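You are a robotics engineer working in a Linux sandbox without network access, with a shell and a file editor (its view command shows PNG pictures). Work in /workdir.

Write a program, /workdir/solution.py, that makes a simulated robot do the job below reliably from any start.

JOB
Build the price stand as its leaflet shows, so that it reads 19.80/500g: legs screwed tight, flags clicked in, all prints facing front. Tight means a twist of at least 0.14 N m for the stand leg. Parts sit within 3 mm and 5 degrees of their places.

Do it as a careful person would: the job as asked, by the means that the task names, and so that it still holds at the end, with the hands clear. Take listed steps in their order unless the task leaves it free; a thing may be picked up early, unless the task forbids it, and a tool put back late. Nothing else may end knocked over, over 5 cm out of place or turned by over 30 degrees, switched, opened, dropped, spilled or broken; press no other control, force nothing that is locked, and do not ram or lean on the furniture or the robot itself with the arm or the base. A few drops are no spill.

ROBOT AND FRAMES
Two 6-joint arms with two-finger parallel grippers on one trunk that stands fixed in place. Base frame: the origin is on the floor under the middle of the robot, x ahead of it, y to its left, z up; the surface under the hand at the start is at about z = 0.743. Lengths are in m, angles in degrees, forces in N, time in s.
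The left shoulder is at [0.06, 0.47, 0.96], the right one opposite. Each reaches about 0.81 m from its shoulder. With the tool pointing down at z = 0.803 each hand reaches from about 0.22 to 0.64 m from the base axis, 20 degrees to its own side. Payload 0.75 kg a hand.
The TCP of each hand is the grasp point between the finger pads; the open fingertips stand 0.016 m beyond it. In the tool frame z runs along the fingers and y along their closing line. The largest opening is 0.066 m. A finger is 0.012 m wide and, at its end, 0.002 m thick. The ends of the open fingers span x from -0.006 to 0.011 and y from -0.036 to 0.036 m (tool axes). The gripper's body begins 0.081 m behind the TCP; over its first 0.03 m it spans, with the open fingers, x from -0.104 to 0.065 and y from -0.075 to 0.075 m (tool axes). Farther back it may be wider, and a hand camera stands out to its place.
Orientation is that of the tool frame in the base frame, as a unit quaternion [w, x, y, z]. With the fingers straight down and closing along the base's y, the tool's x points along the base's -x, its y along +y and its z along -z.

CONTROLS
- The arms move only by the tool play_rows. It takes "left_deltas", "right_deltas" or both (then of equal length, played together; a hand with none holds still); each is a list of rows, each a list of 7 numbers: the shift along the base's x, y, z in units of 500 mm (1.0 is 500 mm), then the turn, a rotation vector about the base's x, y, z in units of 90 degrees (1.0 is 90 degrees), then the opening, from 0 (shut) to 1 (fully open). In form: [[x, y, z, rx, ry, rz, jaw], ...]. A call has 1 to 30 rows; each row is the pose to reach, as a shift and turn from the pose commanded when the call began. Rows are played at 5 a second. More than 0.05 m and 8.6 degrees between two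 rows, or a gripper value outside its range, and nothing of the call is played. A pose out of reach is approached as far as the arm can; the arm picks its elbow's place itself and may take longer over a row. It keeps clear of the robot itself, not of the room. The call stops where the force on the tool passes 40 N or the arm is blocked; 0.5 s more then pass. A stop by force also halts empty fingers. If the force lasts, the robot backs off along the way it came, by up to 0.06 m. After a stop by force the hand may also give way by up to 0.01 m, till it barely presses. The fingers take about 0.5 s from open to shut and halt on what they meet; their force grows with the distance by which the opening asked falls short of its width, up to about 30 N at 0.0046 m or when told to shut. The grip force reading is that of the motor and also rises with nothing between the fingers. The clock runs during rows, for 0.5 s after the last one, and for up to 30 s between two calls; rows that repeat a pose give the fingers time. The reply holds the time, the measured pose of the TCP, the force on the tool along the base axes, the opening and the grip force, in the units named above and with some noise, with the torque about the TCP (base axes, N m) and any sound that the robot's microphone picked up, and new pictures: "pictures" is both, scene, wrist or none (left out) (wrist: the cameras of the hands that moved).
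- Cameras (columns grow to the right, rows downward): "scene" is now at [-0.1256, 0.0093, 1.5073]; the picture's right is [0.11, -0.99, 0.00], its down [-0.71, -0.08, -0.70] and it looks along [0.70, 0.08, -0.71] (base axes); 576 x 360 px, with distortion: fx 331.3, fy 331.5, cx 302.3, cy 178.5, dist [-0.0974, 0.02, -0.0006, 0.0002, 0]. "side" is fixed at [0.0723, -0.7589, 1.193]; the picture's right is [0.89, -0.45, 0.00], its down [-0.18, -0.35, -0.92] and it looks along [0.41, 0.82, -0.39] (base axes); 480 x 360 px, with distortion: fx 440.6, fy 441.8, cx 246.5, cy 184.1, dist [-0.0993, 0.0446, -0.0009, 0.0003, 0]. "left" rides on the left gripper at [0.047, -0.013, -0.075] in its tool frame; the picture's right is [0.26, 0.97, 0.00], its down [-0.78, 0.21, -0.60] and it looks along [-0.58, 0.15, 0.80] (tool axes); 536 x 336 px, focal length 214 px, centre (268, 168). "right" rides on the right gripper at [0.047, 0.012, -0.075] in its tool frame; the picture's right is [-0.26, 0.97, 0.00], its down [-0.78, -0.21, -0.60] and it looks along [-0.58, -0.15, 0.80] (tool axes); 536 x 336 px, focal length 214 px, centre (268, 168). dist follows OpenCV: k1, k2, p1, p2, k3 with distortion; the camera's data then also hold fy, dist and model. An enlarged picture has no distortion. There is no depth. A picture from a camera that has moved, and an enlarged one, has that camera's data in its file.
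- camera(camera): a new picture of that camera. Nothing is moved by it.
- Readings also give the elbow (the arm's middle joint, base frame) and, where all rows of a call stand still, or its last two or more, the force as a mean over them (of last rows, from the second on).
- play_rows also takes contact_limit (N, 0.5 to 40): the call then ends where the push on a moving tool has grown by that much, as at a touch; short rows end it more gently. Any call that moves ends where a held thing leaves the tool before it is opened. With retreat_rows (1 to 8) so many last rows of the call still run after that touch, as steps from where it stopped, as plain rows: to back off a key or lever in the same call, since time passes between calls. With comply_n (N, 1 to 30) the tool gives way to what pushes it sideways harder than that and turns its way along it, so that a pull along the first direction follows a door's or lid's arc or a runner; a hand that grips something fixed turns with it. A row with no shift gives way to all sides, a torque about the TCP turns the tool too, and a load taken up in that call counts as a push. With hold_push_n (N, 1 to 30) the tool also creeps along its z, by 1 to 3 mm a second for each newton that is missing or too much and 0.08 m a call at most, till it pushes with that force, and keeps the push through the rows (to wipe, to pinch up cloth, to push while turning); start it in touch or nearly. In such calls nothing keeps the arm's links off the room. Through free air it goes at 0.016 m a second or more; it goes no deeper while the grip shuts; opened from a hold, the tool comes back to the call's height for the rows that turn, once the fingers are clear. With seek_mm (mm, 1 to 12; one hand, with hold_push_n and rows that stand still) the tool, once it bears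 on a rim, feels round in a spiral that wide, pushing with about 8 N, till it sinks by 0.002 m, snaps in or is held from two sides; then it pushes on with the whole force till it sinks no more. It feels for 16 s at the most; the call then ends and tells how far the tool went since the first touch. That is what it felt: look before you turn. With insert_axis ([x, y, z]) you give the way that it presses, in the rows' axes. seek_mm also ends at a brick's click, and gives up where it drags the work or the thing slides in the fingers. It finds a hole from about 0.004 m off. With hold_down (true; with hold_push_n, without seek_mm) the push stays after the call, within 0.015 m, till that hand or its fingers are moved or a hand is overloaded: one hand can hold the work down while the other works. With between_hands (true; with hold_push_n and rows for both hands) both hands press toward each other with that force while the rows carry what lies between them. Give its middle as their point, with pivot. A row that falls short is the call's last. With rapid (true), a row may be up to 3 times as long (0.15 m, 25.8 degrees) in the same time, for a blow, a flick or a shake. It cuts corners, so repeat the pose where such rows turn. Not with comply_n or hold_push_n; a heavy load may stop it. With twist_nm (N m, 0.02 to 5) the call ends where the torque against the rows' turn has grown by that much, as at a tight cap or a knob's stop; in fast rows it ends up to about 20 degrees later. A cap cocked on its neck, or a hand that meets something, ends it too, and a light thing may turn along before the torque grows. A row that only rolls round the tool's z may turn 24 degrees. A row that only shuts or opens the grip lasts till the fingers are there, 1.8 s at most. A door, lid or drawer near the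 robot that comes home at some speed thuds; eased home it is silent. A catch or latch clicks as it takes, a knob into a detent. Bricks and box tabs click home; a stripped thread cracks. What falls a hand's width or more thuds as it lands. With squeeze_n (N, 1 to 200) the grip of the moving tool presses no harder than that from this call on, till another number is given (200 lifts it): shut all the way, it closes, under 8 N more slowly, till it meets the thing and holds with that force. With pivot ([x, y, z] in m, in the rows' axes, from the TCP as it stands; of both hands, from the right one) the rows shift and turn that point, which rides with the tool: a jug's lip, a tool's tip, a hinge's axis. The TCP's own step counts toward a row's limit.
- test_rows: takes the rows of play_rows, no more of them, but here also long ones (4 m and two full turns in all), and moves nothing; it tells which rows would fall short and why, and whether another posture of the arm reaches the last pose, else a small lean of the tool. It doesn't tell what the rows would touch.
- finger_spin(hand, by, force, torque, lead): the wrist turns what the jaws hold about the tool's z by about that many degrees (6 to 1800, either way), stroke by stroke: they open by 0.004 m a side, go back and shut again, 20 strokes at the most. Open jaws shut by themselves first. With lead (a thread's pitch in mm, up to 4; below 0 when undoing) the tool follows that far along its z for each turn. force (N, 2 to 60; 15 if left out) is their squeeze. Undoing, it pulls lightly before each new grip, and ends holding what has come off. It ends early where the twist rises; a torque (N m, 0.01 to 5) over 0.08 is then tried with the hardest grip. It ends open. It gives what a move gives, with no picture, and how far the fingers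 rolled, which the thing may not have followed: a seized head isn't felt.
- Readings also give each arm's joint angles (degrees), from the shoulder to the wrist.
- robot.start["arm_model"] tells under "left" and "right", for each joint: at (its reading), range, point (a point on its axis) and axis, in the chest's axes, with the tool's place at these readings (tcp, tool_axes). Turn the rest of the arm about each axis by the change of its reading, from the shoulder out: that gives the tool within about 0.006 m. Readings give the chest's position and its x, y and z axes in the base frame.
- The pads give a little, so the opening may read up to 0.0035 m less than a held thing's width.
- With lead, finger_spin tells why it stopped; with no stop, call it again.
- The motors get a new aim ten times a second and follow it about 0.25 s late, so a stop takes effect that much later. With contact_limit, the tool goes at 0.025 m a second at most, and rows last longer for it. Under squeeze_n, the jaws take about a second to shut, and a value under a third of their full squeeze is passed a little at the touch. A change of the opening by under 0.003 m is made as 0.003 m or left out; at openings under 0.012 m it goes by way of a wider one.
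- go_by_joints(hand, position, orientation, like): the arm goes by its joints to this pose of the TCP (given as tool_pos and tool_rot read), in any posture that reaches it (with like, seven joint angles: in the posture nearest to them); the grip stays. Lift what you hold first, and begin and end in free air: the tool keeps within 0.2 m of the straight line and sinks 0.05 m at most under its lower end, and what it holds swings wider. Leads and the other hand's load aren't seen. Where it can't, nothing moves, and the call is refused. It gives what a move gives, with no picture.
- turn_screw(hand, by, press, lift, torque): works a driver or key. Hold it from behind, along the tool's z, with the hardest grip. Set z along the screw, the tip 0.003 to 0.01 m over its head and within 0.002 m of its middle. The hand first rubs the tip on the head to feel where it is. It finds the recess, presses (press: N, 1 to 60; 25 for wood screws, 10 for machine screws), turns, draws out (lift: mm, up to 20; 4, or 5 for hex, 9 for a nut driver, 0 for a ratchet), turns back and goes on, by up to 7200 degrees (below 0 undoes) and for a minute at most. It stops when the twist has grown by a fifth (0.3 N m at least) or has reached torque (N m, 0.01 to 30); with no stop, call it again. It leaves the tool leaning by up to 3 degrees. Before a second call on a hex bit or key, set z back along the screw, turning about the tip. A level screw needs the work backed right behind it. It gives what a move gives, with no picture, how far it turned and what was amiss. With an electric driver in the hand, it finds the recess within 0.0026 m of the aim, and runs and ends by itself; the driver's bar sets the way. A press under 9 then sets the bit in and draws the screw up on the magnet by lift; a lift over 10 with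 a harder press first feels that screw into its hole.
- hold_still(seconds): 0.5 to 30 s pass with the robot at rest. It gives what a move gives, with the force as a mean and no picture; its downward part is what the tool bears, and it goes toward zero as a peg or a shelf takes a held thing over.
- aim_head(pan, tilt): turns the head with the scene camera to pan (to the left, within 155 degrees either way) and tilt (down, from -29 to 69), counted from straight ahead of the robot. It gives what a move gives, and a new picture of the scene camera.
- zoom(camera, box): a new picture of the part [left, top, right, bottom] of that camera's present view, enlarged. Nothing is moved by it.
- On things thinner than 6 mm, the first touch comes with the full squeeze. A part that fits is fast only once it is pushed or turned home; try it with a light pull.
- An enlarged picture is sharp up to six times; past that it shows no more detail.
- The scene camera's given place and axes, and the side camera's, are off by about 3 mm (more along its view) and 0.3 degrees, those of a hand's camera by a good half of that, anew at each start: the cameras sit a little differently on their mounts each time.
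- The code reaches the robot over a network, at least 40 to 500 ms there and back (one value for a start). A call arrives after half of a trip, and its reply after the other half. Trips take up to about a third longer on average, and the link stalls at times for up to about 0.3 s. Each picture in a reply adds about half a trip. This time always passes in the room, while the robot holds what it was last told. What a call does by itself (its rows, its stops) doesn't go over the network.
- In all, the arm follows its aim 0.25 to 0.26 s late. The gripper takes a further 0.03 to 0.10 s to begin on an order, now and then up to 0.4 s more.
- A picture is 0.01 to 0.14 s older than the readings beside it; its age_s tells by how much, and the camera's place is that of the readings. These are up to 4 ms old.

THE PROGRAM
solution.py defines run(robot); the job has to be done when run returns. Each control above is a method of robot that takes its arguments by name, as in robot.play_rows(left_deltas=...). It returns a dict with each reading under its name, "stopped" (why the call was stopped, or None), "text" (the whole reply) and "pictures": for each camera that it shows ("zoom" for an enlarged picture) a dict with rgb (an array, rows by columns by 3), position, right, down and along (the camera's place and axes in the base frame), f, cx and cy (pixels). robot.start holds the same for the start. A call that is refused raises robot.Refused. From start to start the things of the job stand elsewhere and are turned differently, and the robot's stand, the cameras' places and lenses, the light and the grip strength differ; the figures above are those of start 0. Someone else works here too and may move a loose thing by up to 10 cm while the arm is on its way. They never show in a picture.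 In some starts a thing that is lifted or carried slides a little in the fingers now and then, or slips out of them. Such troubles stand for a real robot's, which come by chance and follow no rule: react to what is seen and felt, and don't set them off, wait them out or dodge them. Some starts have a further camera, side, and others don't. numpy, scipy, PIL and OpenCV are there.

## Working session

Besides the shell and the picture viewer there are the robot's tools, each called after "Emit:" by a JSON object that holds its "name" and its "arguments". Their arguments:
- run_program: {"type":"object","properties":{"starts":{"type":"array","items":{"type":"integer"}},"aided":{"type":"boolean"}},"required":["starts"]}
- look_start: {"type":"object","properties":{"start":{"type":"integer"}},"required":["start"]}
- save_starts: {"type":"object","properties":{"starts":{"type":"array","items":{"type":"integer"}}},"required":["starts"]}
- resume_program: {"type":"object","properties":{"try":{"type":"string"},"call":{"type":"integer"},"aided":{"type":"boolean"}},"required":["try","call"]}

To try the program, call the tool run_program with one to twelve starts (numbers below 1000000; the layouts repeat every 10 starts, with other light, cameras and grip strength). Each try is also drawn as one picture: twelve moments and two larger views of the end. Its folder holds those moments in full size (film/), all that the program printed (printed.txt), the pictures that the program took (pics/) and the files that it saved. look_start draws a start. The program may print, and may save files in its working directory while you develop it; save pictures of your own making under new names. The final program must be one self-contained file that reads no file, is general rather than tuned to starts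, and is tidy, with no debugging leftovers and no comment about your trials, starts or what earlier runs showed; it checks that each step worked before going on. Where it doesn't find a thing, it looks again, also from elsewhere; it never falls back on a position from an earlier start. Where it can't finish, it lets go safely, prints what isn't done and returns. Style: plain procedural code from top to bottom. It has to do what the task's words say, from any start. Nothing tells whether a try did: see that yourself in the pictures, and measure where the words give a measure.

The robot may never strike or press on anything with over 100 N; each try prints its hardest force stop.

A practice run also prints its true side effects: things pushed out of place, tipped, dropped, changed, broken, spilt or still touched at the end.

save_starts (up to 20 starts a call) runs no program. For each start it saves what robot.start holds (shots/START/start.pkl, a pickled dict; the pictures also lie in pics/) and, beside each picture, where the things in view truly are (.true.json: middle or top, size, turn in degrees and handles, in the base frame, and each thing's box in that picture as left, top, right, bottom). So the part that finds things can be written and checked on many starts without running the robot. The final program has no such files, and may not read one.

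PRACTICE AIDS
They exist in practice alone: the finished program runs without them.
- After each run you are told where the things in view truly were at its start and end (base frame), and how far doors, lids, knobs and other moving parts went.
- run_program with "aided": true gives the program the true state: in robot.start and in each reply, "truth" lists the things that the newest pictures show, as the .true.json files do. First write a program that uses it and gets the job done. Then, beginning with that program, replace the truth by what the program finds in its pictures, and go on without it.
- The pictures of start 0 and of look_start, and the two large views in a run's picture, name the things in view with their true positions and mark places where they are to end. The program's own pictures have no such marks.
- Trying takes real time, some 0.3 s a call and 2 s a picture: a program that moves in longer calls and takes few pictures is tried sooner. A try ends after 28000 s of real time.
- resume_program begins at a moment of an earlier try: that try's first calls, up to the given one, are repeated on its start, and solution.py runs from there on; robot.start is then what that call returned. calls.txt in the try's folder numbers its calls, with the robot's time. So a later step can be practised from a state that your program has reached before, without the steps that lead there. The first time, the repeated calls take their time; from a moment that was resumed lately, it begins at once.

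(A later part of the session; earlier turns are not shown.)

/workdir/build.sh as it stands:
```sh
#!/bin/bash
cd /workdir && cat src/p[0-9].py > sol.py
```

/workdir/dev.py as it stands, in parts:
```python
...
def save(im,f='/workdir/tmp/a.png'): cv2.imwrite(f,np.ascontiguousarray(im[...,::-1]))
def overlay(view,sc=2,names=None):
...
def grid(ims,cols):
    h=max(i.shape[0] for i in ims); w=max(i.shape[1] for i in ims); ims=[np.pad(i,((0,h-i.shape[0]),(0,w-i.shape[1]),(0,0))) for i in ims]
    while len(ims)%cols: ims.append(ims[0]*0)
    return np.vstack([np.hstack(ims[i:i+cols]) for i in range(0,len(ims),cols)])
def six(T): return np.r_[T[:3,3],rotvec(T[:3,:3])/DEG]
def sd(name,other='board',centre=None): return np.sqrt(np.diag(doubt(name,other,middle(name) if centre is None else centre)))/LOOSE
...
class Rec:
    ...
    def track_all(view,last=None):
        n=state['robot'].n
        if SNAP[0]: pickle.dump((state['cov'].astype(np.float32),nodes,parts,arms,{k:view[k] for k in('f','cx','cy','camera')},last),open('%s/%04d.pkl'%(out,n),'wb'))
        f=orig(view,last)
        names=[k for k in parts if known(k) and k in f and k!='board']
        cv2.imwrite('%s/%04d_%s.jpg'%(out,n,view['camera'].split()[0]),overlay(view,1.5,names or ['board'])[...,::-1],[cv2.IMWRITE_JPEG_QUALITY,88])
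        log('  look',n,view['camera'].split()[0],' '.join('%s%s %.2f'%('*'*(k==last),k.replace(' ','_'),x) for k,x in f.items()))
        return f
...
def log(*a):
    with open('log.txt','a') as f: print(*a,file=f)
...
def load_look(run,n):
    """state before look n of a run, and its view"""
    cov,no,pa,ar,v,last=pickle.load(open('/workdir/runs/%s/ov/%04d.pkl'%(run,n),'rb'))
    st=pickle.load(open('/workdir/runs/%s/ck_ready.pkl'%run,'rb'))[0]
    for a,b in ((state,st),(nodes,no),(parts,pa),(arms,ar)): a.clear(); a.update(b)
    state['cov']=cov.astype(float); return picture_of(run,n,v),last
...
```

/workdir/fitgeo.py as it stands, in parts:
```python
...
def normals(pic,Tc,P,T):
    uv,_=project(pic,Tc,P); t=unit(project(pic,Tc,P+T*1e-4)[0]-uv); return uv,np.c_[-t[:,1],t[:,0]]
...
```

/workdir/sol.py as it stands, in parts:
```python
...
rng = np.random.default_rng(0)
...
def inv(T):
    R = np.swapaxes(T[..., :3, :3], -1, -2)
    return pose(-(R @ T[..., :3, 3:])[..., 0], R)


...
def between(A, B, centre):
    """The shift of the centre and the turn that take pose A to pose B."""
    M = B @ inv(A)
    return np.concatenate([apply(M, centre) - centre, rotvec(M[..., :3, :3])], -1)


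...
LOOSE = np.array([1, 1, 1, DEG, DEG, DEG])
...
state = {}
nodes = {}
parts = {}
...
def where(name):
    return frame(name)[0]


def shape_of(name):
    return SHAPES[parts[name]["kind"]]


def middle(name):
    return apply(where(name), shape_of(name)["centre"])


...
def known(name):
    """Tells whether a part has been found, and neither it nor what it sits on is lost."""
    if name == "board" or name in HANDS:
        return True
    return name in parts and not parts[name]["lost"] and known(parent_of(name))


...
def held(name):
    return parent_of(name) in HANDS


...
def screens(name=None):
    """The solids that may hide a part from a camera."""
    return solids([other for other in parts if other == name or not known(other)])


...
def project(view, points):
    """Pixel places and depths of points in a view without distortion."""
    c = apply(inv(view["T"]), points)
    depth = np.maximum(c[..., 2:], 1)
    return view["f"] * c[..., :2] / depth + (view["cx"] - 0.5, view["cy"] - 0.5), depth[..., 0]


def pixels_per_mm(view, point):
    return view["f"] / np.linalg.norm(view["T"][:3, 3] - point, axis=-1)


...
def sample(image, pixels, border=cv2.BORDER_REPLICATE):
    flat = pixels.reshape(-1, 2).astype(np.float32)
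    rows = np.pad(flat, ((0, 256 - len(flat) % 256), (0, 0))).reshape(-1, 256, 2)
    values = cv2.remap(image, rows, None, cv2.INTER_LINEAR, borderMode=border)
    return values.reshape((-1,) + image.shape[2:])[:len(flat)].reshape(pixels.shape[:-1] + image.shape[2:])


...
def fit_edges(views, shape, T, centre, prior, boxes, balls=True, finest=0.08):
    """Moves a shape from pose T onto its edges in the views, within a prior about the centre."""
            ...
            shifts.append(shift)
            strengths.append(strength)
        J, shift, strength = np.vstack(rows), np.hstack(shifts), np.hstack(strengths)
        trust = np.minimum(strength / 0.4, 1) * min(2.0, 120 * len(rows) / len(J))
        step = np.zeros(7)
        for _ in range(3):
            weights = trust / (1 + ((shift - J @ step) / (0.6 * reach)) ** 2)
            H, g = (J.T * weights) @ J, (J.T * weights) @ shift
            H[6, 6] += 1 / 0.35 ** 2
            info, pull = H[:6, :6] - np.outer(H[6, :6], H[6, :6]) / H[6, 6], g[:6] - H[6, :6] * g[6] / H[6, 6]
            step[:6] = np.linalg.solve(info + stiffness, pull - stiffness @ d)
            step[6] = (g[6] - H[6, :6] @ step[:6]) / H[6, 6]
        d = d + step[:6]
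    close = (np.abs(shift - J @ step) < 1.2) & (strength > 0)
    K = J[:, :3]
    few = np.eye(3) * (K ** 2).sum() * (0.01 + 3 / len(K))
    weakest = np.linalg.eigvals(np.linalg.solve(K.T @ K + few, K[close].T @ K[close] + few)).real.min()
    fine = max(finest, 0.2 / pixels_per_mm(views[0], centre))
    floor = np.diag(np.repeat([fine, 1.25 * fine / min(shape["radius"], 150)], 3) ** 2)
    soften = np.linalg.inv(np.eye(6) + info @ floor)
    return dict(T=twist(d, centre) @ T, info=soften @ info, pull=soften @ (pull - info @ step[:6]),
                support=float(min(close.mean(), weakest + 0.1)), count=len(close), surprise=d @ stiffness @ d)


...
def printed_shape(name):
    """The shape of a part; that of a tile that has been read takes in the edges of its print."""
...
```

```bash
cd /workdir && awk '/fit round/{f=1} f' runs/025_start128/log.txt | grep -v "look" | cut -c1-220 | head -40; sed -n 1,400p runs/025_start128/log.txt | grep -c . ; grep -h "TEXT" runs/025_start12*/log.txt | cut -c13-90 | sed 's/[0-9]\+/N/g' | sort | uniq -c | sort -rn | head -20
```

```text
# 1058 t=1555 fit round
## 1058 t=1555 plan round [ -28.6 -135.4   97.8    0.    -0.4   -1.2]
## 1058 plan -> {hand=right tool=[-123.2  -65.7  141.9 -116.5 -115.8  -19.7] width=5 cost=0.25 target=[ -28.6 -135.4   97.8    0.    -0.4   -1.2] final=True} cpu 0
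>> 1058 round round take right True 0.25
## 1058 t=1555 grip round {hand=right tool=[-123.2  -65.7  141.9 -116.5 -115.8  -19.7] width=5 cost=0.25 target=[ -28.6 -135.4   97.8    0.    -0.4   -1.2] final=True} <function carry_out.<locals>.<lambda> at 0x7ffa65703
  move 1059 left 14 miss [0.7 0.7 0.1] open 13.8  trim [0. 0. 0.] 
  move 1060 right 14 miss [-2.3  0.   4.1] open 13.8  trim [0. 0. 0.] 
  move 1064 right 7 miss [-0.1 -0.   0.6] open 13.8  trim [ 1.1  0.3 -2.5] 
  move 1067 right 2 miss [0.2 0.1 1.7] open 13.8  trim [ 0.4  0.4 -1.5] 
## 1070 grip -> True cpu 2
  move 1071 right 6 miss [-0.4 -0.  -1.7] open 2.8 [-123.1  -59.2   48.3    0.2   -0.2    0.1] inhand [-38.    0.  121.8 116.4 116.4  20.5] trim [ 0.4  0.4 -1.5] 
## 1073 t=1575 plan round [ -28.8 -135.4   97.9    0.    -0.4   -1.2]
## 1073 plan -> {hand=right tool=[-124.   -66.3  176.1 -116.2 -116.6  -20.7] width=5 cost=3.16 target=[ -28.8 -135.4   97.9    0.    -0.4   -1.2] final=True} cpu 0
>> 1073 round round held right True 3.16
## 1073 t=1575 put round rail [   0. -136.   36.    0.    0.    0.] 10.00
  move 1074 right 8 miss [ 0.8  0.4 -0.5] open 2.8 [ -28.3 -135.2  127.3   -0.    -0.4   -1.3] inhand [-37.6  -0.3 121.1 117.  115.9  20.5] trim [0. 0. 0.] 
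  move 1078 right 4 miss [-0.  -0.  -0.7] open 2.8 [ -29.6 -135.8  110.4   -0.    -0.3   -1. ] inhand [-38.1  -0.3 121.1 116.9 115.8  20.7] trim [-0.6 -0.3  0.2] 
  move 1081 right 5 miss [-0.4 -0.1  2.1] open 2.8 [ -29.5 -135.6  113.4    0.    -0.4   -1.1] inhand [-38.6  -2.2 124.7 117.7 117.   20.8] trim [-0.3 -0.1  0.4] 
  move 1084 right 6 miss [ 0.4  0.5 -0.5] open 2.8 [ -28.  -134.9  109.3   -0.    -0.5   -1.3] inhand [-38.3  -0.3 121.3 116.7 116.1  20.5] trim [ 0.1 -0.1 -1.4] 
  move 1087 right 4 miss [-0.2 -0.3 -2.1] open 2.8 [ -29.4 -136.    98.5    0.1   -0.3   -1.3] inhand [-38.4  -0.3 121.4 116.7 116.   20.5] trim [-0.3 -0.5 -0.5] 
  move 1088 right 2 miss [-0.2 -0.6  5.4] open 2.8 [ -28.6 -135.7   99.9    0.3   -0.7   -1.1] inhand [-38.4  -0.3 121.4 116.7 116.   20.5] trim [-0.3 -0.5 -0.5] 
### 1090 t=1593 let_go round rail [  -0. -136.   36.    0.    0.    0.] True
  move 1093 right 6 miss [ 0.4  0.8 -3.4] open 13.8  trim [-0.3 -0.5 -0.5] 
### 1095 let_go -> None cpu 0
## 1095 put -> True cpu 3
# 1095 fit -> True cpu 5
PROGRESS round True 1598.4
   part card rail [11.4 -0.2 19.  -0.   0.3  0. ]  
   part star rail [ -0.1 136.1  34.8   0.1   0.2   0.1]  
   part round rail [   0.1 -136.2   36.4    0.2    0.3    0.6]  
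   part rail foot [-0.   0.1 62.   0.  -0.4 -0. ]  
   part foot board [-25.4   0.5   0.    0.    0.   -1.1]  
   part tile16 rail [-10.4   6.6  48.1  -0.2   2.8   1.5]  point
   part tile30 0 board [116.5 225.6  28.8   0.1  -0.7   0.1]  seven
   part tile44 rail [ -8.7 -95.3  48.4  -0.    0.2   0. ]  weight
   part tile30 1 board [-57.7 225.5  29.    0.2  -0.8  -0.4]  three
   part tile30 2 board [-115.1 -225.4   29.1   -0.2   -0.5   -0.5]  five
   part tile30 3 rail [-8.6 33.8 48.4  0.2 -0.6  0.2]  nine
   part tile30 4 rail [-8.7 67.7 48.3  0.1 -0.3  0.1]  one
   part tile30 5 rail [ -8.5 -20.   48.4   0.2  -0.4   0.1]  eight
400
     25  stops so far: N, the hardest at N N
      8 heard: snap
      7 stopped in row N (left hand): the torque grew by the amount asked; the command
      6 stopped in row N (left hand): the torque grew by the amount asked; the comman
      3 stopped in row N (right hand): the torque grew by the amount asked; the comman
      3  heard: snap
      2  stopped in row N (right hand): the force on the tool passed its limit at N N
      1 stopped in row N (right hand): the torque grew by the amount asked; the comma
      1 heard: snap, snap
```

```bash
cd /workdir && cat > tmp/r1.py <<'E'
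from dev import *
for n in (1114,1115,1117,1118,1120,1121,1123,1124):
    v,last=load_look('025_start128',n)
    a=six(nodes['round']['T']); s=sd('round','rail')
    f=track_all(v,last)
    print(n,v['camera'],a,s,'->',six(nodes['round']['T']),f['round'])
save(overlay(v,2,['round','rail']))
E
./py tmp/r1.py
```

```text
1114 scene [   0.14 -136.17   36.31    0.19    0.27    0.51] [0.16 0.14 0.3  0.14 0.11 0.24] -> [   0.13 -136.22   36.04    0.17    0.27    0.48] 0.7730847544291516
1115 right camera [   0.13 -136.22   36.04    0.17    0.27    0.48] [0.16 0.11 0.25 0.11 0.11 0.23] -> [   0.35 -136.29   26.5     0.59    1.38    0.42] 0.927710843373494
1117 scene [   0.34 -136.29   26.07    0.54    1.36    0.36] [0.29 0.3  3.53 0.35 0.16 0.28] -> [   0.67 -136.45   32.88    0.21    1.5     0.21] 0.8659217877094972
1118 right camera [   0.66 -136.46   32.85    0.21    1.5     0.2 ] [0.19 0.15 0.33 0.17 0.13 0.25] -> [   0.8  -136.41   32.71    0.23    1.5     0.1 ] 0.7608695652173914
1120 scene [   0.8  -136.41   32.71    0.23    1.5     0.11] [0.15 0.14 0.3  0.16 0.11 0.18] -> [   0.82 -136.44   33.08    0.18    1.52    0.08] 0.8604651162790697
1121 right camera [   0.83 -136.43   32.75    0.19    1.49    0.11] [0.15 0.11 0.24 0.12 0.11 0.17] -> [   0.35 -136.57   31.54    0.33   -0.47    0.14] 0.765625
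1123 scene [   0.37 -136.57   31.75    0.32   -0.45    0.09] [0.23 0.22 0.93 0.2  0.18 0.21] -> [   0.59 -136.51   34.58    0.04    0.57    0.21] 0.8392857142857143
1124 right camera [   0.6  -136.51   34.55    0.04    0.6     0.13] [0.89 0.18 1.19 0.18 0.59 1.02] -> [   0.31 -136.62   36.04   -0.05   -0.14   -0.  ] 0.6410256410256411
```

View /workdir/tmp/a.png

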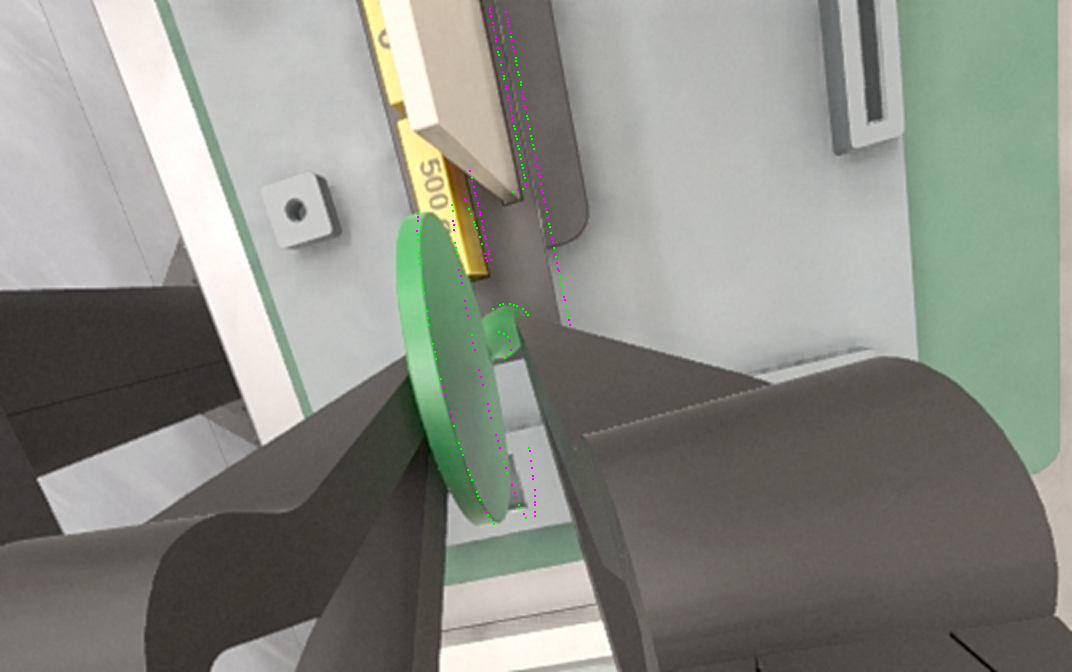

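```bash
cd /workdir && grep -v "  look" runs/025_start127/log.txt | awk '/fit (nine|eight|zero|one|yuan)/{f=1} f' | grep -E "^#|^>>|PROGRESS" | cut -c1-170 | grep -v "plan" | head -90
```

```text
# 338 t=664 fit yuan
>> 338 yuan tile30 7 take right True 2.96
## 338 t=664 grip tile30 7 {hand=right tool=[ -22.7 -283.7   48.5   43.6 -144.6   12.9] width=10.00 cost=2.96 target=[-38.8 103.3 109.7   0.   -0.    0.7] final=True} <fu
## 352 grip -> True cpu 1
>> 355 yuan tile30 7 held right True 5.21
## 355 t=689 put tile30 7 rail [ -9.  102.   47.8   0.    0.    0. ] 14.20
### 382 t=736 let_go tile30 7 rail [ -9.  102.   47.8   0.    0.    0. ] True
### 387 let_go -> None cpu 0
## 387 put -> True cpu 3
# 387 fit -> True cpu 5
PROGRESS yuan True 743.3
# 387 t=743 fit one
>> 387 one tile30 3 take left True 2.12
## 387 t=743 grip tile30 3 {hand=left tool=[103.8 173.3  58.  -39.1 144.2   4.8] width=10.00 cost=2.12 target=[-38.2  69.4 109.7   0.   -0.    0.5] final=True} <function 
## 403 grip -> True cpu 1
>> 406 one tile30 3 held left True 3.38
## 406 t=774 put tile30 3 rail [-9.  68.  47.8  0.   0.   0. ] 14.20
### 420 t=798 let_go tile30 3 rail [-9.  68.  47.8  0.   0.   0. ] True
### 425 let_go -> None cpu 1
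## 425 put -> True cpu 3
# 425 fit -> True cpu 5
PROGRESS one True 805.9
# 425 t=806 fit nine
>> 425 nine tile30 5 take right True 3.94
## 425 t=806 grip tile30 5 {hand=right tool=[-159.1  -26.6   59.5  112.3  112.   -10.8] width=10.00 cost=3.94 target=[-38.   35.2 109.7   0.   -0.1   0.6] final=True} <fu
## 431 grip -> False cpu 1
>> 431 nine tile30 5 take right False 5.78
## 431 t=822 grip tile30 5 {hand=right tool=[-159.5  -29.2   57.7    2.6  160.1   -0.7] width=30.00 cost=5.78 target=[-135. -140.   28.   -0.   -0.  -90.] final=False} <f
## 442 grip -> True cpu 1
>> 445 nine tile30 5 held right False 6.90
## 445 t=843 put tile30 5 board [-135. -140.   28.   -0.   -0.  -90.] 0
### 456 t=860 let_go tile30 5 board [-135. -140.   28.   -0.   -0.  -90.] False
### 461 let_go -> None cpu 0
## 461 put -> True cpu 1
>> 461 nine tile30 5 take right True 0.32
## 461 t=866 grip tile30 5 {hand=right tool=[-142.4 -139.6   58.1  177.2    0.2   31.5] width=10.00 cost=0.32 target=[-38.   35.1 109.7   0.1  -0.1   0.6] final=True} <fu
## 472 grip -> True cpu 1
>> 475 nine tile30 5 held right True 3.24
## 475 t=887 put tile30 5 rail [-9.  34.  47.8  0.   0.   0. ] 14.20
### 491 t=922 let_go tile30 5 rail [-9.  34.  47.8  0.   0.   0. ] True
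### 496 let_go -> None cpu 0
## 496 put -> True cpu 2
>> 496 nine tile30 5 take right True 0.36
## 496 t=929 grip tile30 5 {hand=right tool=[ -37.3   28.6  143.4 -116.9 -115.9  -20.9] width=10.00 cost=0.36 target=[-37.5  35.6 109.7   0.1  -0.1   0.4] final=True} <fu
## 511 grip -> True cpu 2
>> 514 nine tile30 5 held right True 3.21
## 514 t=951 put tile30 5 rail [-9.  34.  47.8  0.   0.   0. ] 14.20
### 525 t=965 let_go tile30 5 rail [-9.  34.  47.8  0.   0.   0. ] True
### 530 let_go -> None cpu 0
## 530 put -> True cpu 1
>> 530 nine tile30 5 take right True 0.37
## 530 t=973 grip tile30 5 {hand=right tool=[ -36.9   28.2  143.5 -115.9 -116.6  -20.7] width=10.00 cost=0.37 target=[-37.5  35.4 109.7   0.1  -0.1   0.5] final=True} <fu
## 544 grip -> True cpu 1
>> 547 nine tile30 5 held right True 3.20
## 547 t=995 put tile30 5 rail [-9.  34.  47.8  0.   0.   0. ] 14.20
### 558 t=1009 let_go tile30 5 rail [-9.  34.  47.8  0.   0.   0. ] True
### 563 let_go -> None cpu 0
## 563 put -> True cpu 1
>> 563 nine tile30 5 take right True 0.38
## 563 t=1016 grip tile30 5 {hand=right tool=[ -36.6   29.   143.4 -116.1 -116.6  -20.4] width=10.00 cost=0.38 target=[-37.4  35.6 109.7   0.1  -0.2   0.5] final=True} <f
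## 577 grip -> True cpu 1
>> 580 nine tile30 5 held right True 3.20
## 580 t=1038 put tile30 5 rail [-9.  34.  47.8  0.   0.   0. ] 14.20
### 597 t=1062 let_go tile30 5 rail [-9.  34.  47.8  0.   0.   0. ] True
### 602 let_go -> None cpu 0
## 602 put -> True cpu 2
# 602 fit -> True cpu 20
PROGRESS nine True 1068.9
# 602 t=1069 fit point
>> 602 point tile16 take right True 0.85
## 602 t=1069 grip tile16 {hand=right tool=[ 117.4 -229.2   58.2 -112.5  119.3   19.9] width=10.00 cost=0.85 target=[-37.5   8.4 109.7   0.1  -0.2   0.7] final=True} <fun
## 617 grip -> True cpu 1
>> 620 point tile16 held right True 3.15
## 620 t=1097 put tile16 rail [-9.   7.  47.8  0.   0.   0. ] 14.20
### 632 t=1115 let_go tile16 rail [-9.   7.  47.8  0.   0.   0. ] True
### 637 let_go -> None cpu 0
## 637 put -> True cpu 2
# 637 fit -> True cpu 4
PROGRESS point True 1121.6
# 637 t=1122 fit eight
>> 637 eight tile30 4 take left False 6.48
## 637 t=1122 grip tile30 4 {hand=left tool=[ -5.1 172.1  57.4 131.8 112.3 -11.9] width=30.00 cost=6.48 target=[-135.  130.   28.    0.    0.   90.] final=False} <functio
## 649 grip -> True cpu 1
>> 652 eight tile30 4 held left False 7.65
## 652 t=1149 put tile30 4 board [-135.  130.   28.    0.    0.   90.] 0
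### 662 t=1163 let_go tile30 4 board [-135.  130.   28.    0.    0.   90.] False
### 667 let_go -> None cpu 0
## 667 put -> True cpu 2
>> 667 eight tile30 4 take left True 1.12
## 667 t=1170 grip tile30 4 {hand=left tool=[-141.8  129.5   58.1   -0.5  140.2    0.5] width=10.00 cost=1.12 target=[-37.2 -18.5 109.7   0.1  -0.2   0.5] final=True} <fu
```

```bash
cd /workdir && cat > tmp/r1.py <<'E'
from dev import *
ims=[]
for n in (489,490,495,496,497,498,499,523,524,529,530):
    try: v,last=load_look('025_start127',n)
    except Exception as e: continue
    nm='tile30 5'
    a=six(inv(where('rail'))@where(nm)); s=sd(nm,'rail')
    f=track_all(v,last)
    print(n,v['camera'],a,s,'->',six(inv(where('rail'))@where(nm)),'%.2f'%f.get(nm,0))
    if n in(495,496,529,530): ims.append(overlay(v,1.4,[nm,'rail']))
save(grid(ims,2))
E
./py tmp/r1.py; awk '/^## 475 /{f=1} /^## 514/{f=0} f' runs/025_start127/log.txt | cut -c1-200 | grep -v look
```

```text
490 scene [-8.09 35.35 49.3   0.43  0.02 -0.22] [0.8  0.78 0.6  0.5  0.25 0.53] -> [-8.64 34.81 49.3   0.3  -0.09  0.03] 0.97
495 scene [-9.  34.  47.8  0.   0.   0. ] [0.33 0.33 0.2  0.3  0.3  0.6 ] -> [-8.87 34.29 47.85 -0.1  -0.01 -0.16] 0.92
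496 right camera [-8.87 34.29 47.85 -0.1  -0.01 -0.16] [0.24 0.2  0.19 0.25 0.26 0.54] -> [-8.74 33.99 51.18  0.08  0.01 -0.93] 0.99
499 scene [-8.74 33.98 51.19  0.09  0.01 -0.93] [0.21 0.21 0.68 0.4  0.4  0.26] -> [-8.82 34.28 48.28  0.05 -0.41 -0.95] 0.93
524 scene [-8.89 33.79 48.9   0.39 -0.36  0.21] [0.51 0.56 0.56 0.5  0.32 0.19] -> [-8.47 34.52 49.32  0.39 -0.49  0.21] 0.98
529 scene [-9.  34.  47.8  0.   0.  -0. ] [0.33 0.33 0.2  0.3  0.3  0.6 ] -> [-8.84 34.28 47.86 -0.09 -0.   -0.16] 0.91
530 right camera [-8.67 34.08 47.92 -0.03  0.08 -0.05] [0.24 0.19 0.19 0.25 0.26 0.54] -> [-8.48 33.76 51.22  0.18  0.17 -0.11] 0.97
## 475 t=887 plan tile30 5 [-38.   35.1 109.7   0.   -0.1   0.6]
## 475 plan -> {hand=right tool=[-142.3 -140.3   93.   177.    -0.1   31.7] width=10.00 cost=3.24 target=[-38.   35.1 109.7   0.   -0.1   0.6] final=True} cpu 0
>> 475 nine tile30 5 held right True 3.24
## 475 t=887 put tile30 5 rail [-9.  34.  47.8  0.   0.   0. ] 14.20
  move 477 right 44 miss [ 0.8 -0.3  1.1] open 8.8 [-37.2  35.3 145.5   0.4  -0.1   0.6] inhand [ -3.1  -0.3  31.3 117.6 117.5  19.9] trim [0. 0. 0.] 
  move 481 right 4 miss [-0.1 -0.5 -2.6] open 8.8 [-38.7  34.5 123.4  -0.   -0.1   0.6] inhand [ -3.2  -0.3  31.  117.  116.7  21. ] trim [-0.6 -0.  -0.9] 
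  move 484 right 5 miss [-0.2 -1.2  1.7] open 8.8 [-38.4  34.1 129.8   0.   -0.2   1. ] inhand [ -3.2  -0.2  30.9 116.9 116.6  21.1] trim [-0.1  0.3  0.9] 
  move 487 right 4 miss [1.8 0.9 8.2] open 8.8 [-35.9  37.1 124.6   0.8  -0.3   0.2] inhand [ -3.2  -0.2  30.9 116.9 116.5  21.1] trim [ 0.   0.7 -0.9] 
  move 488 right 18 miss [-0.7 -0.7 -0.3] open 8.8 [-38.6  35.1 118.5   0.1  -0.2   0.4] inhand [ -3.2  -0.2  30.9 116.9 116.5  21.1] trim [ 0.   0.7 -0.9] 
  move 489 right 5 miss [0.8 0.4 5.2] open 8.8 [-37.1  36.4 111.2   0.5  -0.1   0.4] inhand [ -3.2  -0.2  30.9 116.9 116.5  21.1] trim [ 0.   0.7 -0.9] 
### 491 t=922 let_go tile30 5 rail [-9.  34.  47.8  0.   0.   0. ] True
  move 494 right 6 miss [ 1.  -1.4 -0.8] open 18.7  trim [ 0.   0.7 -0.9] 
### 496 let_go -> None cpu 0
## 496 put -> True cpu 2
## 496 t=929 plan tile30 5 [-37.5  35.6 109.7   0.1  -0.1   0.4]
## 496 plan -> {hand=right tool=[ -37.3   28.6  143.4 -116.9 -115.9  -20.9] width=10.00 cost=0.36 target=[-37.5  35.6 109.7   0.1  -0.1   0.4] final=True} cpu 0
>> 496 nine tile30 5 take right True 0.36
## 496 t=929 grip tile30 5 {hand=right tool=[ -37.3   28.6  143.4 -116.9 -115.9  -20.9] width=10.00 cost=0.36 target=[-37.5  35.6 109.7   0.1  -0.1   0.4] final=True} <function carry_out.<locals>.<lam
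  move 497 right 1 miss [1.6 0.  0.8] open 18.7  trim [0. 0. 0.] 
  move 502 right 5 miss [-0.8 -1.3 -1.8] open 18.7  trim [-0.9  0.1 -1.1] 
  move 505 right 3 miss [-0.6 -0.4  1.2] open 18.7  trim [0.  0.7 0.3] 
  move 508 right 1 miss [-0.2 -0.4 -2. ] open 18.7  trim [ 0.3  0.5 -0.8] 
## 511 grip -> True cpu 2
  move 512 right 6 miss [ 0.7  0.5 -0.9] open 9.0 [-35.4  37.5 145.1   0.6  -1.   -0.5] inhand [ -3.8   0.   29.7 116.4 116.4  20.5] trim [ 0.3  0.5 -0.8] 
```

View /workdir/tmp/a.png

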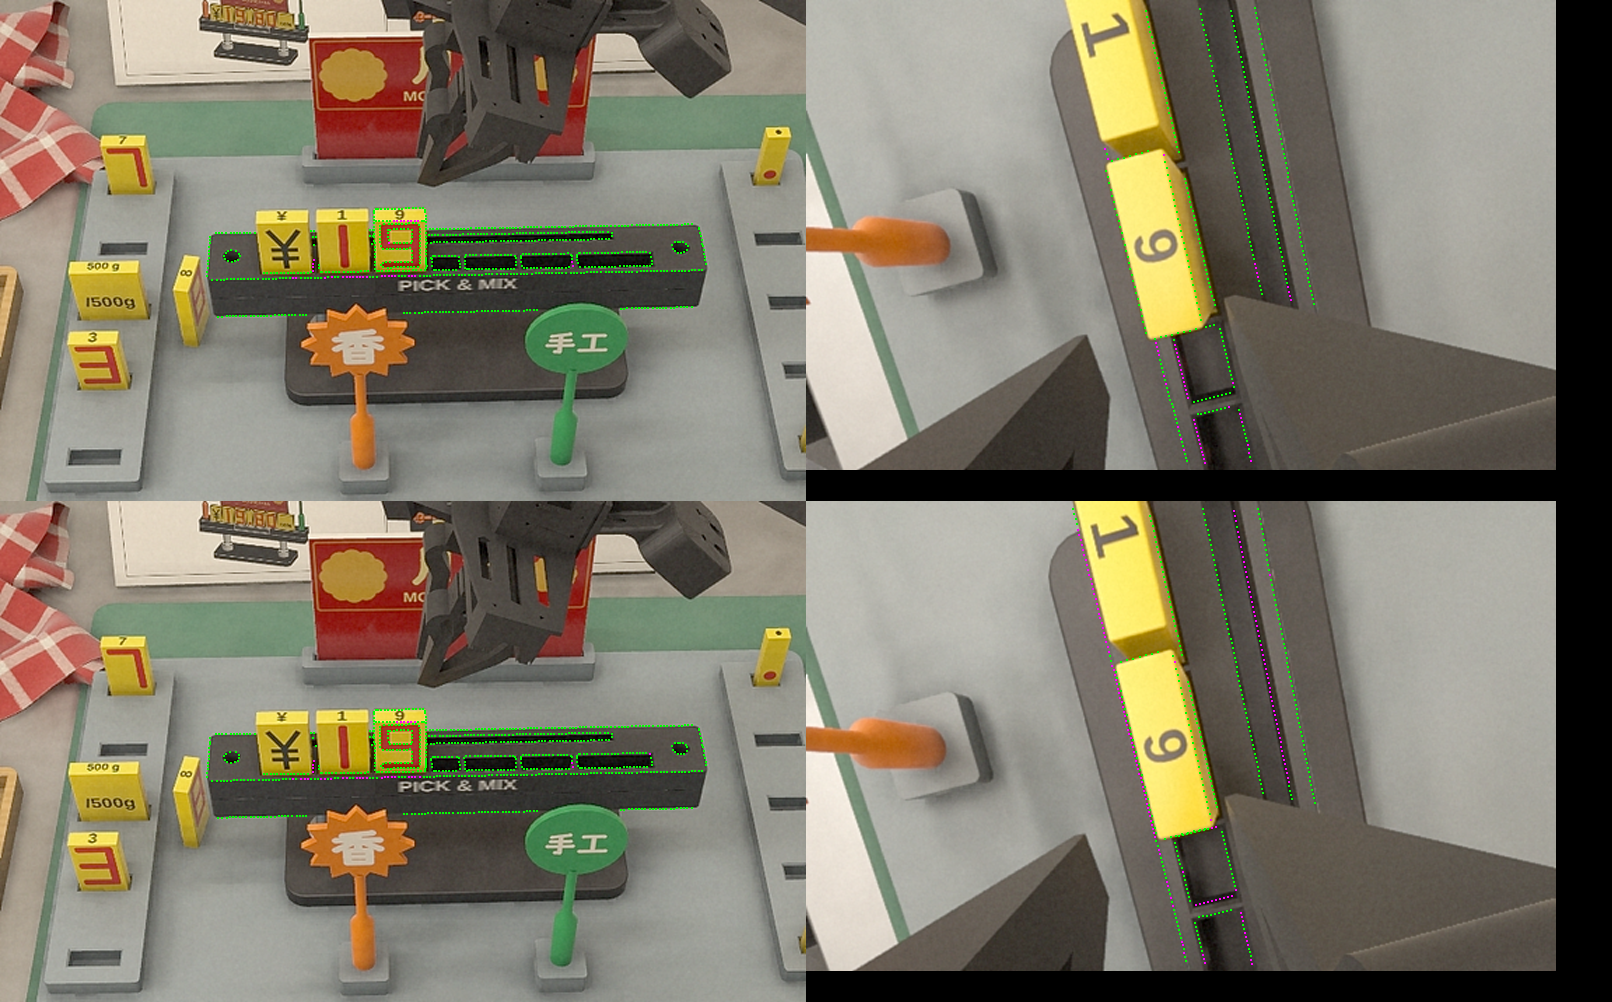

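```bash
cd /workdir && for r in runs/025_start*; do echo $r $(grep "part foot" $r/log.txt | head -1 | cut -c19-70) $(grep "part foot" $r/log.txt | tail -1| cut -c19-70); done; python3 -c "
from PIL import Image
im=Image.open('runs/025_start127/film.png'); print(im.size); im.crop((0,im.size[1]*0.55,im.size[0],im.size[1])).save('tmp/a.png')"
```

```text
runs/025_start120 [-24.6 0.1 0. 0. 0. 0.1] [-23.6 0.3 0. 0. 0. -0.1]
runs/025_start121 [-24.7 0.1 0. 0. 0. 0. ] [-24.5 0. 0. 0. 0. -0.5]
runs/025_start122 [-24.7 -0.1 0. 0. 0. 0. ] [-24.2 0.1 0. 0. 0. 0.1]
runs/025_start123 [-24.7 0. 0. 0. 0. 0.1] [-25.3 -0.9 0. 0. 0. -0.8]
runs/025_start124 [-24.7 -0.1 0. 0. 0. -0. ] [-27.5 1.5 0. 0. 0. -1.8]
runs/025_start127 [-24.7 -0. 0. 0. 0. 0.1] [-28.1 1.6 0. 0. 0. 0.5]
runs/025_start128 [-24.6 -0.1 0. 0. 0. 0. ] [-25.1 0.4 0. 0. 0. -1.2]
runs/025_start129 [-24.8 -0.2 0. 0. 0. 0. ] [-27.4 1.5 0. 0. 0. -1. ]
(1280, 1000)
```

View /workdir/tmp/a.png

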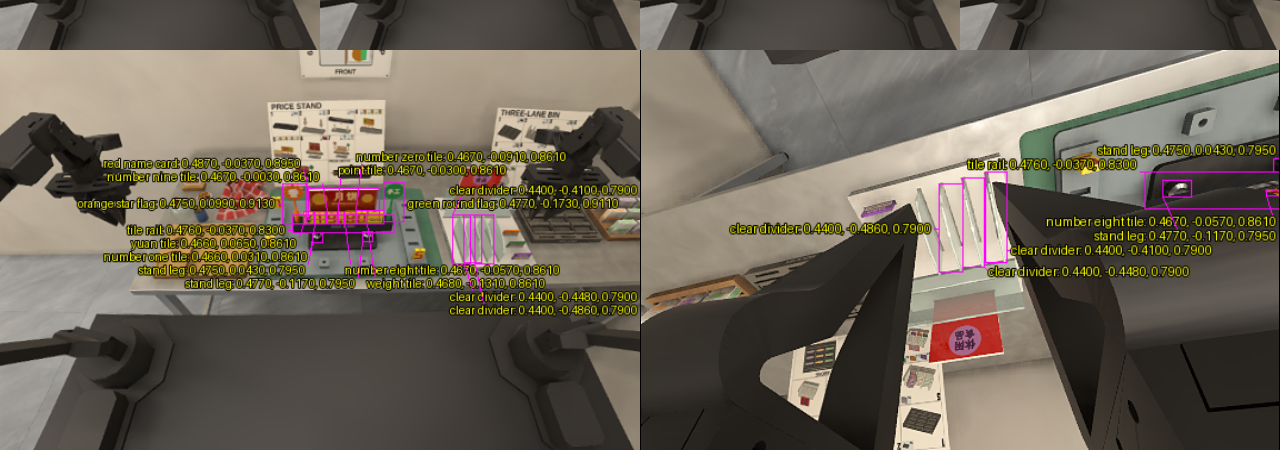

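```bash
cd /workdir && cat > tmp/r2.py <<'E'
from dev import *
import re
out=[]
for run in sorted(glob.glob('/workdir/runs/025_start*')):
    run=run.split('/')[-1]; L=open('/workdir/runs/%s/log.txt'%run).read().split('\n'); res=[]
    for i,l in enumerate(L):
        m=re.match(r'#+ \d+ t=\d+ let_go (tile\d+(?: \d)?) rail',l)
        if not m: continue
        nm=m.group(1)
        for l2 in L[i:i+8]:
            m2=re.match(r'  look (\d+) (left|right)',l2)
            if m2:
                try: v,last=load_look(run,int(m2.group(1)))
                except Exception: break
                parts[nm]['lost']=True; track_all(v,None); parts[nm]['lost']=False
                v['T']=where(v['camera']); T=where(nm); c=middle(nm)
                fit=fit_edges([v],printed_shape(nm),T,c,np.diag((LOOSE*(1,1,4,1,1,1))**2),screens(nm))
                if fit:
                    d=between(T,fit['T'],c); res.append('%s%+.1f'%(m2.group(2)[0],d[2]))
                break
    print(run,' '.join(res))
E
./py tmp/r2.py
```

```text
025_start120 r+1.0 r+0.8 r+1.6 r+2.0 l+1.1 r-0.1 l+0.9
025_start121 l+0.6 l+0.8 r+2.7 r+2.2 l+1.1 r+1.7 l+0.8
025_start122 
025_start123 r+0.8 l+0.8 r+2.4 r+1.6 l+1.2 r+0.4 l+0.8
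025_start124 l+0.7 l+0.3 l+0.6 l+0.4 l+0.4 r+2.6 l+1.3
025_start127 r+1.1 l+1.5 r+3.4 r+3.3 r+3.0 r+2.5 r+0.6 l+0.7 r+1.5 r+0.7
025_start128 l+0.7 l+2.3 l+2.1 l+3.9 l+1.2 r+0.7 l+1.3
025_start129 l-0.2 l+0.2 r+0.8 l+1.1 l+1.4 r+2.5 l+1.6
```

```bash
cd /workdir && cat > tmp/r3.py <<'E'
from dev import *
import re,sys
G=float(sys.argv[1])
def nearest_edges(view, pixels, normals, spread):
    if 'light' not in view:
        view['light']=cv2.GaussianBlur((view['rgb'].astype(np.float32)+4)**G,(0,0),0.7)
    steps = np.arange(-int(2 * spread) - 3, int(2 * spread) + 4)
    across = pixels[:, None] + steps[:, None] * normals[:, None]
    along = (normals[:, ::-1] * (1, -1))[:, None]
    light = sum(sample(view["light"], across + k * along) for k in (-1.5, 0, 1.5)) / 3
    tones=light**(0.5/G)
    slope = np.linalg.norm(tones[:, 2:] - tones[:, :-2], axis=2) / 2
    a, b, c = slope[:, :-2], slope[:, 1:-1], slope[:, 2:]
    st = steps[2:-2]
    score = ((b >= a) & (b > c) & (b > 0.06)) * np.sqrt(np.minimum(b, 1))
    score = score * np.exp(-0.5 * (st / spread) ** 2)
    i=np.arange(len(pixels)); k=score.argmax(1)
    strength=np.where(score[i,k]>0,b[i,k],0)
    # linear slopes, scaled by the level at the edge
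    lin=np.linalg.norm((light[:, 2:] - light[:, :-2])/(light[i,k+2]**(1-0.5/G))[:,None],axis=2)
    a, b, c = lin[:, :-2], lin[:, 1:-1], lin[:, 2:]
    for _ in range(2):
        k=np.clip(k+(c[i,k]>np.maximum(b[i,k],a[i,k]))*1-(a[i,k]>np.maximum(b[i,k],c[i,k]))*1,0,len(st)-1)
    a,b,c=a[i,k],b[i,k],c[i,k]
    shift = st[k] + np.clip(0.5 * (a - c) / np.minimum(a - 2 * b + c, -1e-6),-.5,.5)
    return np.where(strength > 0, shift, 9), strength
if G>0: sol.nearest_edges=nearest_edges
allr=[]; sup=[]
for run in sorted(glob.glob('/workdir/runs/025_start*')):
    run=run.split('/')[-1]; L=open('/workdir/runs/%s/log.txt'%run).read().split('\n'); res=[]
    for i,l in enumerate(L):
        m=re.match(r'#+ \d+ t=\d+ let_go (tile\d+(?: \d)?) rail',l)
        if not m: continue
        nm=m.group(1)
        for l2 in L[i:i+8]:
            m2=re.match(r'  look (\d+) (left|right)',l2)
            if m2:
                try: v,last=load_look(run,int(m2.group(1)))
                except Exception: break
                parts[nm]['lost']=True; f=track_all(v,None); parts[nm]['lost']=False
                v['T']=where(v['camera']); T=where(nm); c=middle(nm)
                fit=fit_edges([v],printed_shape(nm),T,c,np.diag((LOOSE*(1,1,4,1,1,1))**2),screens(nm))
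                if fit:
                    d=between(T,fit['T'],c); res.append('%+.1f'%(d[2])); allr.append(d[2]); sup.append([f.get('board',0),f.get('rail',0),fit['support']])
                break
    print(run,' '.join(res))
print(G,np.mean(allr),np.std(allr),np.mean(sup,0))
E
./build.sh; for g in 0.5 1 1.6 2.2; do (./py tmp/r3.py $g > tmp/o$g.txt 2>&1 &) ; sleep 2; done; sleep 75; tail -n 9 tmp/o0.5.txt tmp/o1.txt tmp/o1.6.txt tmp/o2.2.txt; nproc; free -g
```

```text
==> tmp/o0.5.txt <==
025_start120 +1.0 +0.8 +1.6 +2.0 +1.1 -0.1 +0.9
025_start121 +0.6 +0.8 +2.7 +2.2 +1.1 +1.7 +0.8
025_start122 
025_start123 +0.8 +0.8 +2.4 +1.6 +1.2 +0.4 +0.8
025_start124 +0.7 +0.3 +0.6 +0.4 +0.4 +2.6 +1.3
025_start127 +1.1 +1.5 +3.4 +3.3 +3.0 +2.5 +0.6 +0.7 +1.5 +0.7
025_start128 +0.7 +2.3 +2.1 +3.9 +1.2 +0.7 +1.3
025_start129 -0.2 +0.2 +0.8 +1.1 +1.4 +2.5 +1.6
0.5 1.3349528503830042 0.9200485813824834 [0.98 0.68 0.95]

==> tmp/o1.txt <==
025_start120 +0.8 +0.8 +1.3 +1.6 +1.1 -0.2 +0.8
025_start121 +0.6 +0.8 +2.7 +2.0 +0.8 +1.2 +0.8
025_start122 
025_start123 +0.6 +0.7 +2.7 +1.3 +1.1 +0.3 +0.7
025_start124 +0.6 +0.2 +0.4 +0.3 +0.3 +2.5 +1.3
025_start127 +1.0 +1.3 +3.3 +3.2 +3.0 +2.3 +0.5 +0.6 +1.2 +0.3
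025_start128 +0.6 +2.2 +2.1 +3.8 +1.0 +0.5 +1.2
025_start129 +0.1 +0.5 +0.8 +1.1 +1.4 +2.3 +1.7
1.0 1.2305810989777515 0.9102120847032058 [0.98 0.66 0.96]

==> tmp/o1.6.txt <==
025_start120 +0.6 +0.6 +1.1 +1.3 +1.0 -0.4 +0.8
025_start121 +0.6 +0.8 +2.6 +1.7 +0.7 +0.9 +0.8
025_start122 
025_start123 +0.4 +0.7 +2.6 +1.0 +1.1 +0.2 +0.9
025_start124 +0.5 +0.2 +0.2 +0.3 +0.3 +2.3 +1.3
025_start127 +0.8 +0.7 +3.3 +3.1 +2.8 +2.1 +0.4 +0.5 +1.0 +0.1
025_start128 +0.4 +2.0 +2.2 +3.4 +0.8 +0.3 +1.2
025_start129 +0.1 +0.6 +0.7 +1.0 +1.4 +2.5 +1.7
1.6 1.114385058957446 0.9019871835934111 [0.98 0.65 0.96]

==> tmp/o2.2.txt <==
025_start120 +0.6 +0.5 +1.0 +0.9 +1.0 -0.5 +0.9
025_start121 +0.6 +0.9 +2.7 +1.4 +0.5 +0.7 +0.8
025_start122 
025_start123 +0.2 +0.6 +2.5 +0.7 +1.0 +0.2 +1.0
025_start124 +0.1 -0.0 -0.0 +0.2 +0.2 +2.2 +1.3
025_start127 +0.5 +0.6 +3.2 +3.0 +2.7 +2.0 +0.3 +0.4 +0.6 +0.3
025_start128 +0.2 +1.9 +2.1 +3.0 +0.7 -0.5 +1.1
025_start129 +0.2 +0.7 +0.7 +0.9 +1.4 +2.3 +1.7
2.2 1.0016980072852169 0.9010922870904412 [0.98 0.64 0.97]
2
               total        used        free      shared  buff/cache   available
Mem:               3           0           3           0           0           3
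Swap:              0           0           0
```

```bash
cd /workdir && cat > tmp/r1.py <<'E'
from dev import *
ims=[]
for run,n in (('025_start127',496),('025_start121',None)):
    if n is None:
        import re
        L=open('/workdir/runs/%s/log.txt'%run).read().split('\n')
        ks=[i for i,l in enumerate(L) if re.match(r'#+ \d+ t=\d+ let_go (tile\d+(?: \d)?) rail',l)]
        n=[int(l.split()[1]) for l in L[ks[2]:ks[2]+8] if re.match(r'  look \d+ (left|right)',l)][0]
    v,last=load_look(run,n); parts[last]['lost']=True; f=track_all(v,None); parts[last]['lost']=False; v['T']=where(v['camera']); print(f, v['f'])
    px=project(v,middle(last)[None])[0][0]
    x0=int(np.clip(px[0]-110,0,300)); 
    a=overlay(v,3,[k for k in parts if k!='board'])[:, 3*x0:3*x0+700]
    b=cv2.resize((255*(v['rgb']/255.)**0.5).astype(np.uint8),None,fx=3,fy=3,interpolation=cv2.INTER_CUBIC)[:,3*x0:3*x0+700]
    ims+=[a,b]
save(grid(ims[:2],2)); save(grid(ims[2:],2),'/workdir/tmp/b.png')
E
./py tmp/r1.py
```

```text
{'board': 0.9959016393442623, 'rail': 0.6740311712841924, 'foot': 1.0, 'star': 0.6865369400077284, 'tile30 3': 1.0} 525.0
{'board': 0.9952830188679245, 'rail': 0.7134063119525971, 'foot': 1.0, 'star': 0.6482993746437584, 'tile30 6': 1.0} 522.2
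```

View /workdir/tmp/a.png

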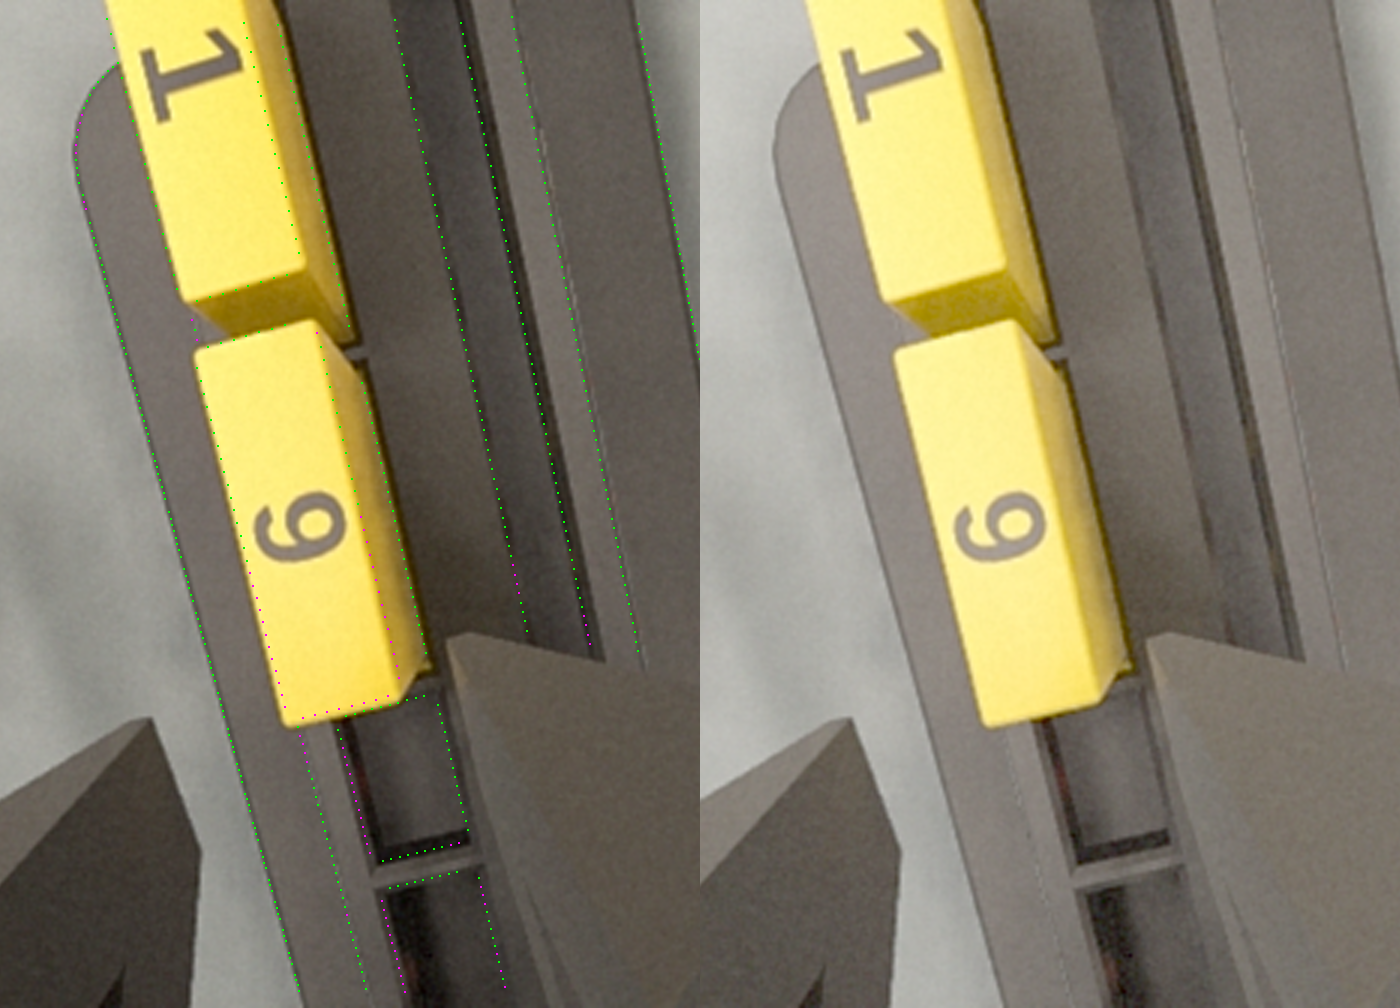

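```bash
cd /workdir && cat > tmp/r4.py <<'E'
from dev import *
import re,sys,inspect as I
src=I.getsource(sol.fit_edges).replace('1 / 0.35 ** 2','1 / DIL[0] ** 2').replace('return dict(T=','return dict(dil=step[6],T=')
sol.DIL=[0.35]; exec(src,sol.__dict__)
rows=[]
for run in sorted(glob.glob('/workdir/runs/025_start*')):
    run=run.split('/')[-1]; L=open('/workdir/runs/%s/log.txt'%run).read().split('\n'); res=[]
    for i,l in enumerate(L):
        m=re.match(r'#+ \d+ t=\d+ (let_go|grip) (tile\d+(?: \d)?) ',l)
        if not m: continue
        nm=m.group(2)
        for l2 in L[i:i+(8 if m.group(1)=='let_go' else 14)]:
            m2=re.match(r'  look (\d+) (left|right|scene)',l2)
            if m2 and rng.random()<0.5:
                try: v,last=load_look(run,int(m2.group(1)))
                except Exception: break
                if not known(nm) or held(nm): continue
                sol.DIL[0]=.35
                parts[nm]['lost']=True; f=track_all(v,None); parts[nm]['lost']=False
                v['T']=where(v['camera']); T=where(nm); c=middle(nm); sol.DIL[0]=3
                fit=sol.fit_edges([v],shape_of(nm),T,c,np.diag((LOOSE*(1,1,0.2,1,1,1))**2),screens(nm))
                if fit and fit['support']>.8: rows.append((int(run[-3:]),m2.group(2)!='scene',pixels_per_mm(v,c),fit['dil'],v['f']/state['lens'][v['camera']]['f']))
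rows=np.array(rows,float); np.save('/workdir/tmp/dil.npy',rows)
for h in (0,1):
  for lo,hi in ((0,1.5),(1.5,2),(2,3),(3,4),(4,5),(5,9)):
    k=(rows[:,1]==h)&(rows[:,2]>=lo)&(rows[:,2]<hi)
    if k.sum(): print(h,lo,hi,k.sum(),'dil px %.2f +- %.2f'%(rows[k,3].mean(),rows[k,3].std()),'mm %.2f'%(rows[k,3]/rows[k,2]).mean(),'zoom %.1f'%rows[k,4].mean())
for s in np.unique(rows[:,0]): print(s,[ '%.2f'%rows[(rows[:,0]==s)&(rows[:,1]==h),3].mean() for h in(0,1)])
E
timeout 550 ./py tmp/r4.py 2>&1 | tail -30
```

```text
0 0 1.5 112 dil px -0.04 +- 0.20 mm -0.04 zoom 3.9
0 1.5 2 16 dil px 0.01 +- 0.44 mm 0.01 zoom 4.0
1 2 3 3 dil px -0.00 +- 0.11 mm 0.00 zoom 2.1
1 3 4 147 dil px -0.26 +- 0.37 mm -0.07 zoom 2.2
1 4 5 17 dil px -0.05 +- 0.38 mm -0.01 zoom 2.6
120.0 ['-0.07', '-0.22']
121.0 ['-0.04', '-0.16']
123.0 ['-0.11', '-0.29']
124.0 ['-0.02', '-0.27']
127.0 ['0.00', '-0.19']
128.0 ['-0.00', '-0.28']
129.0 ['-0.02', '-0.20']
```

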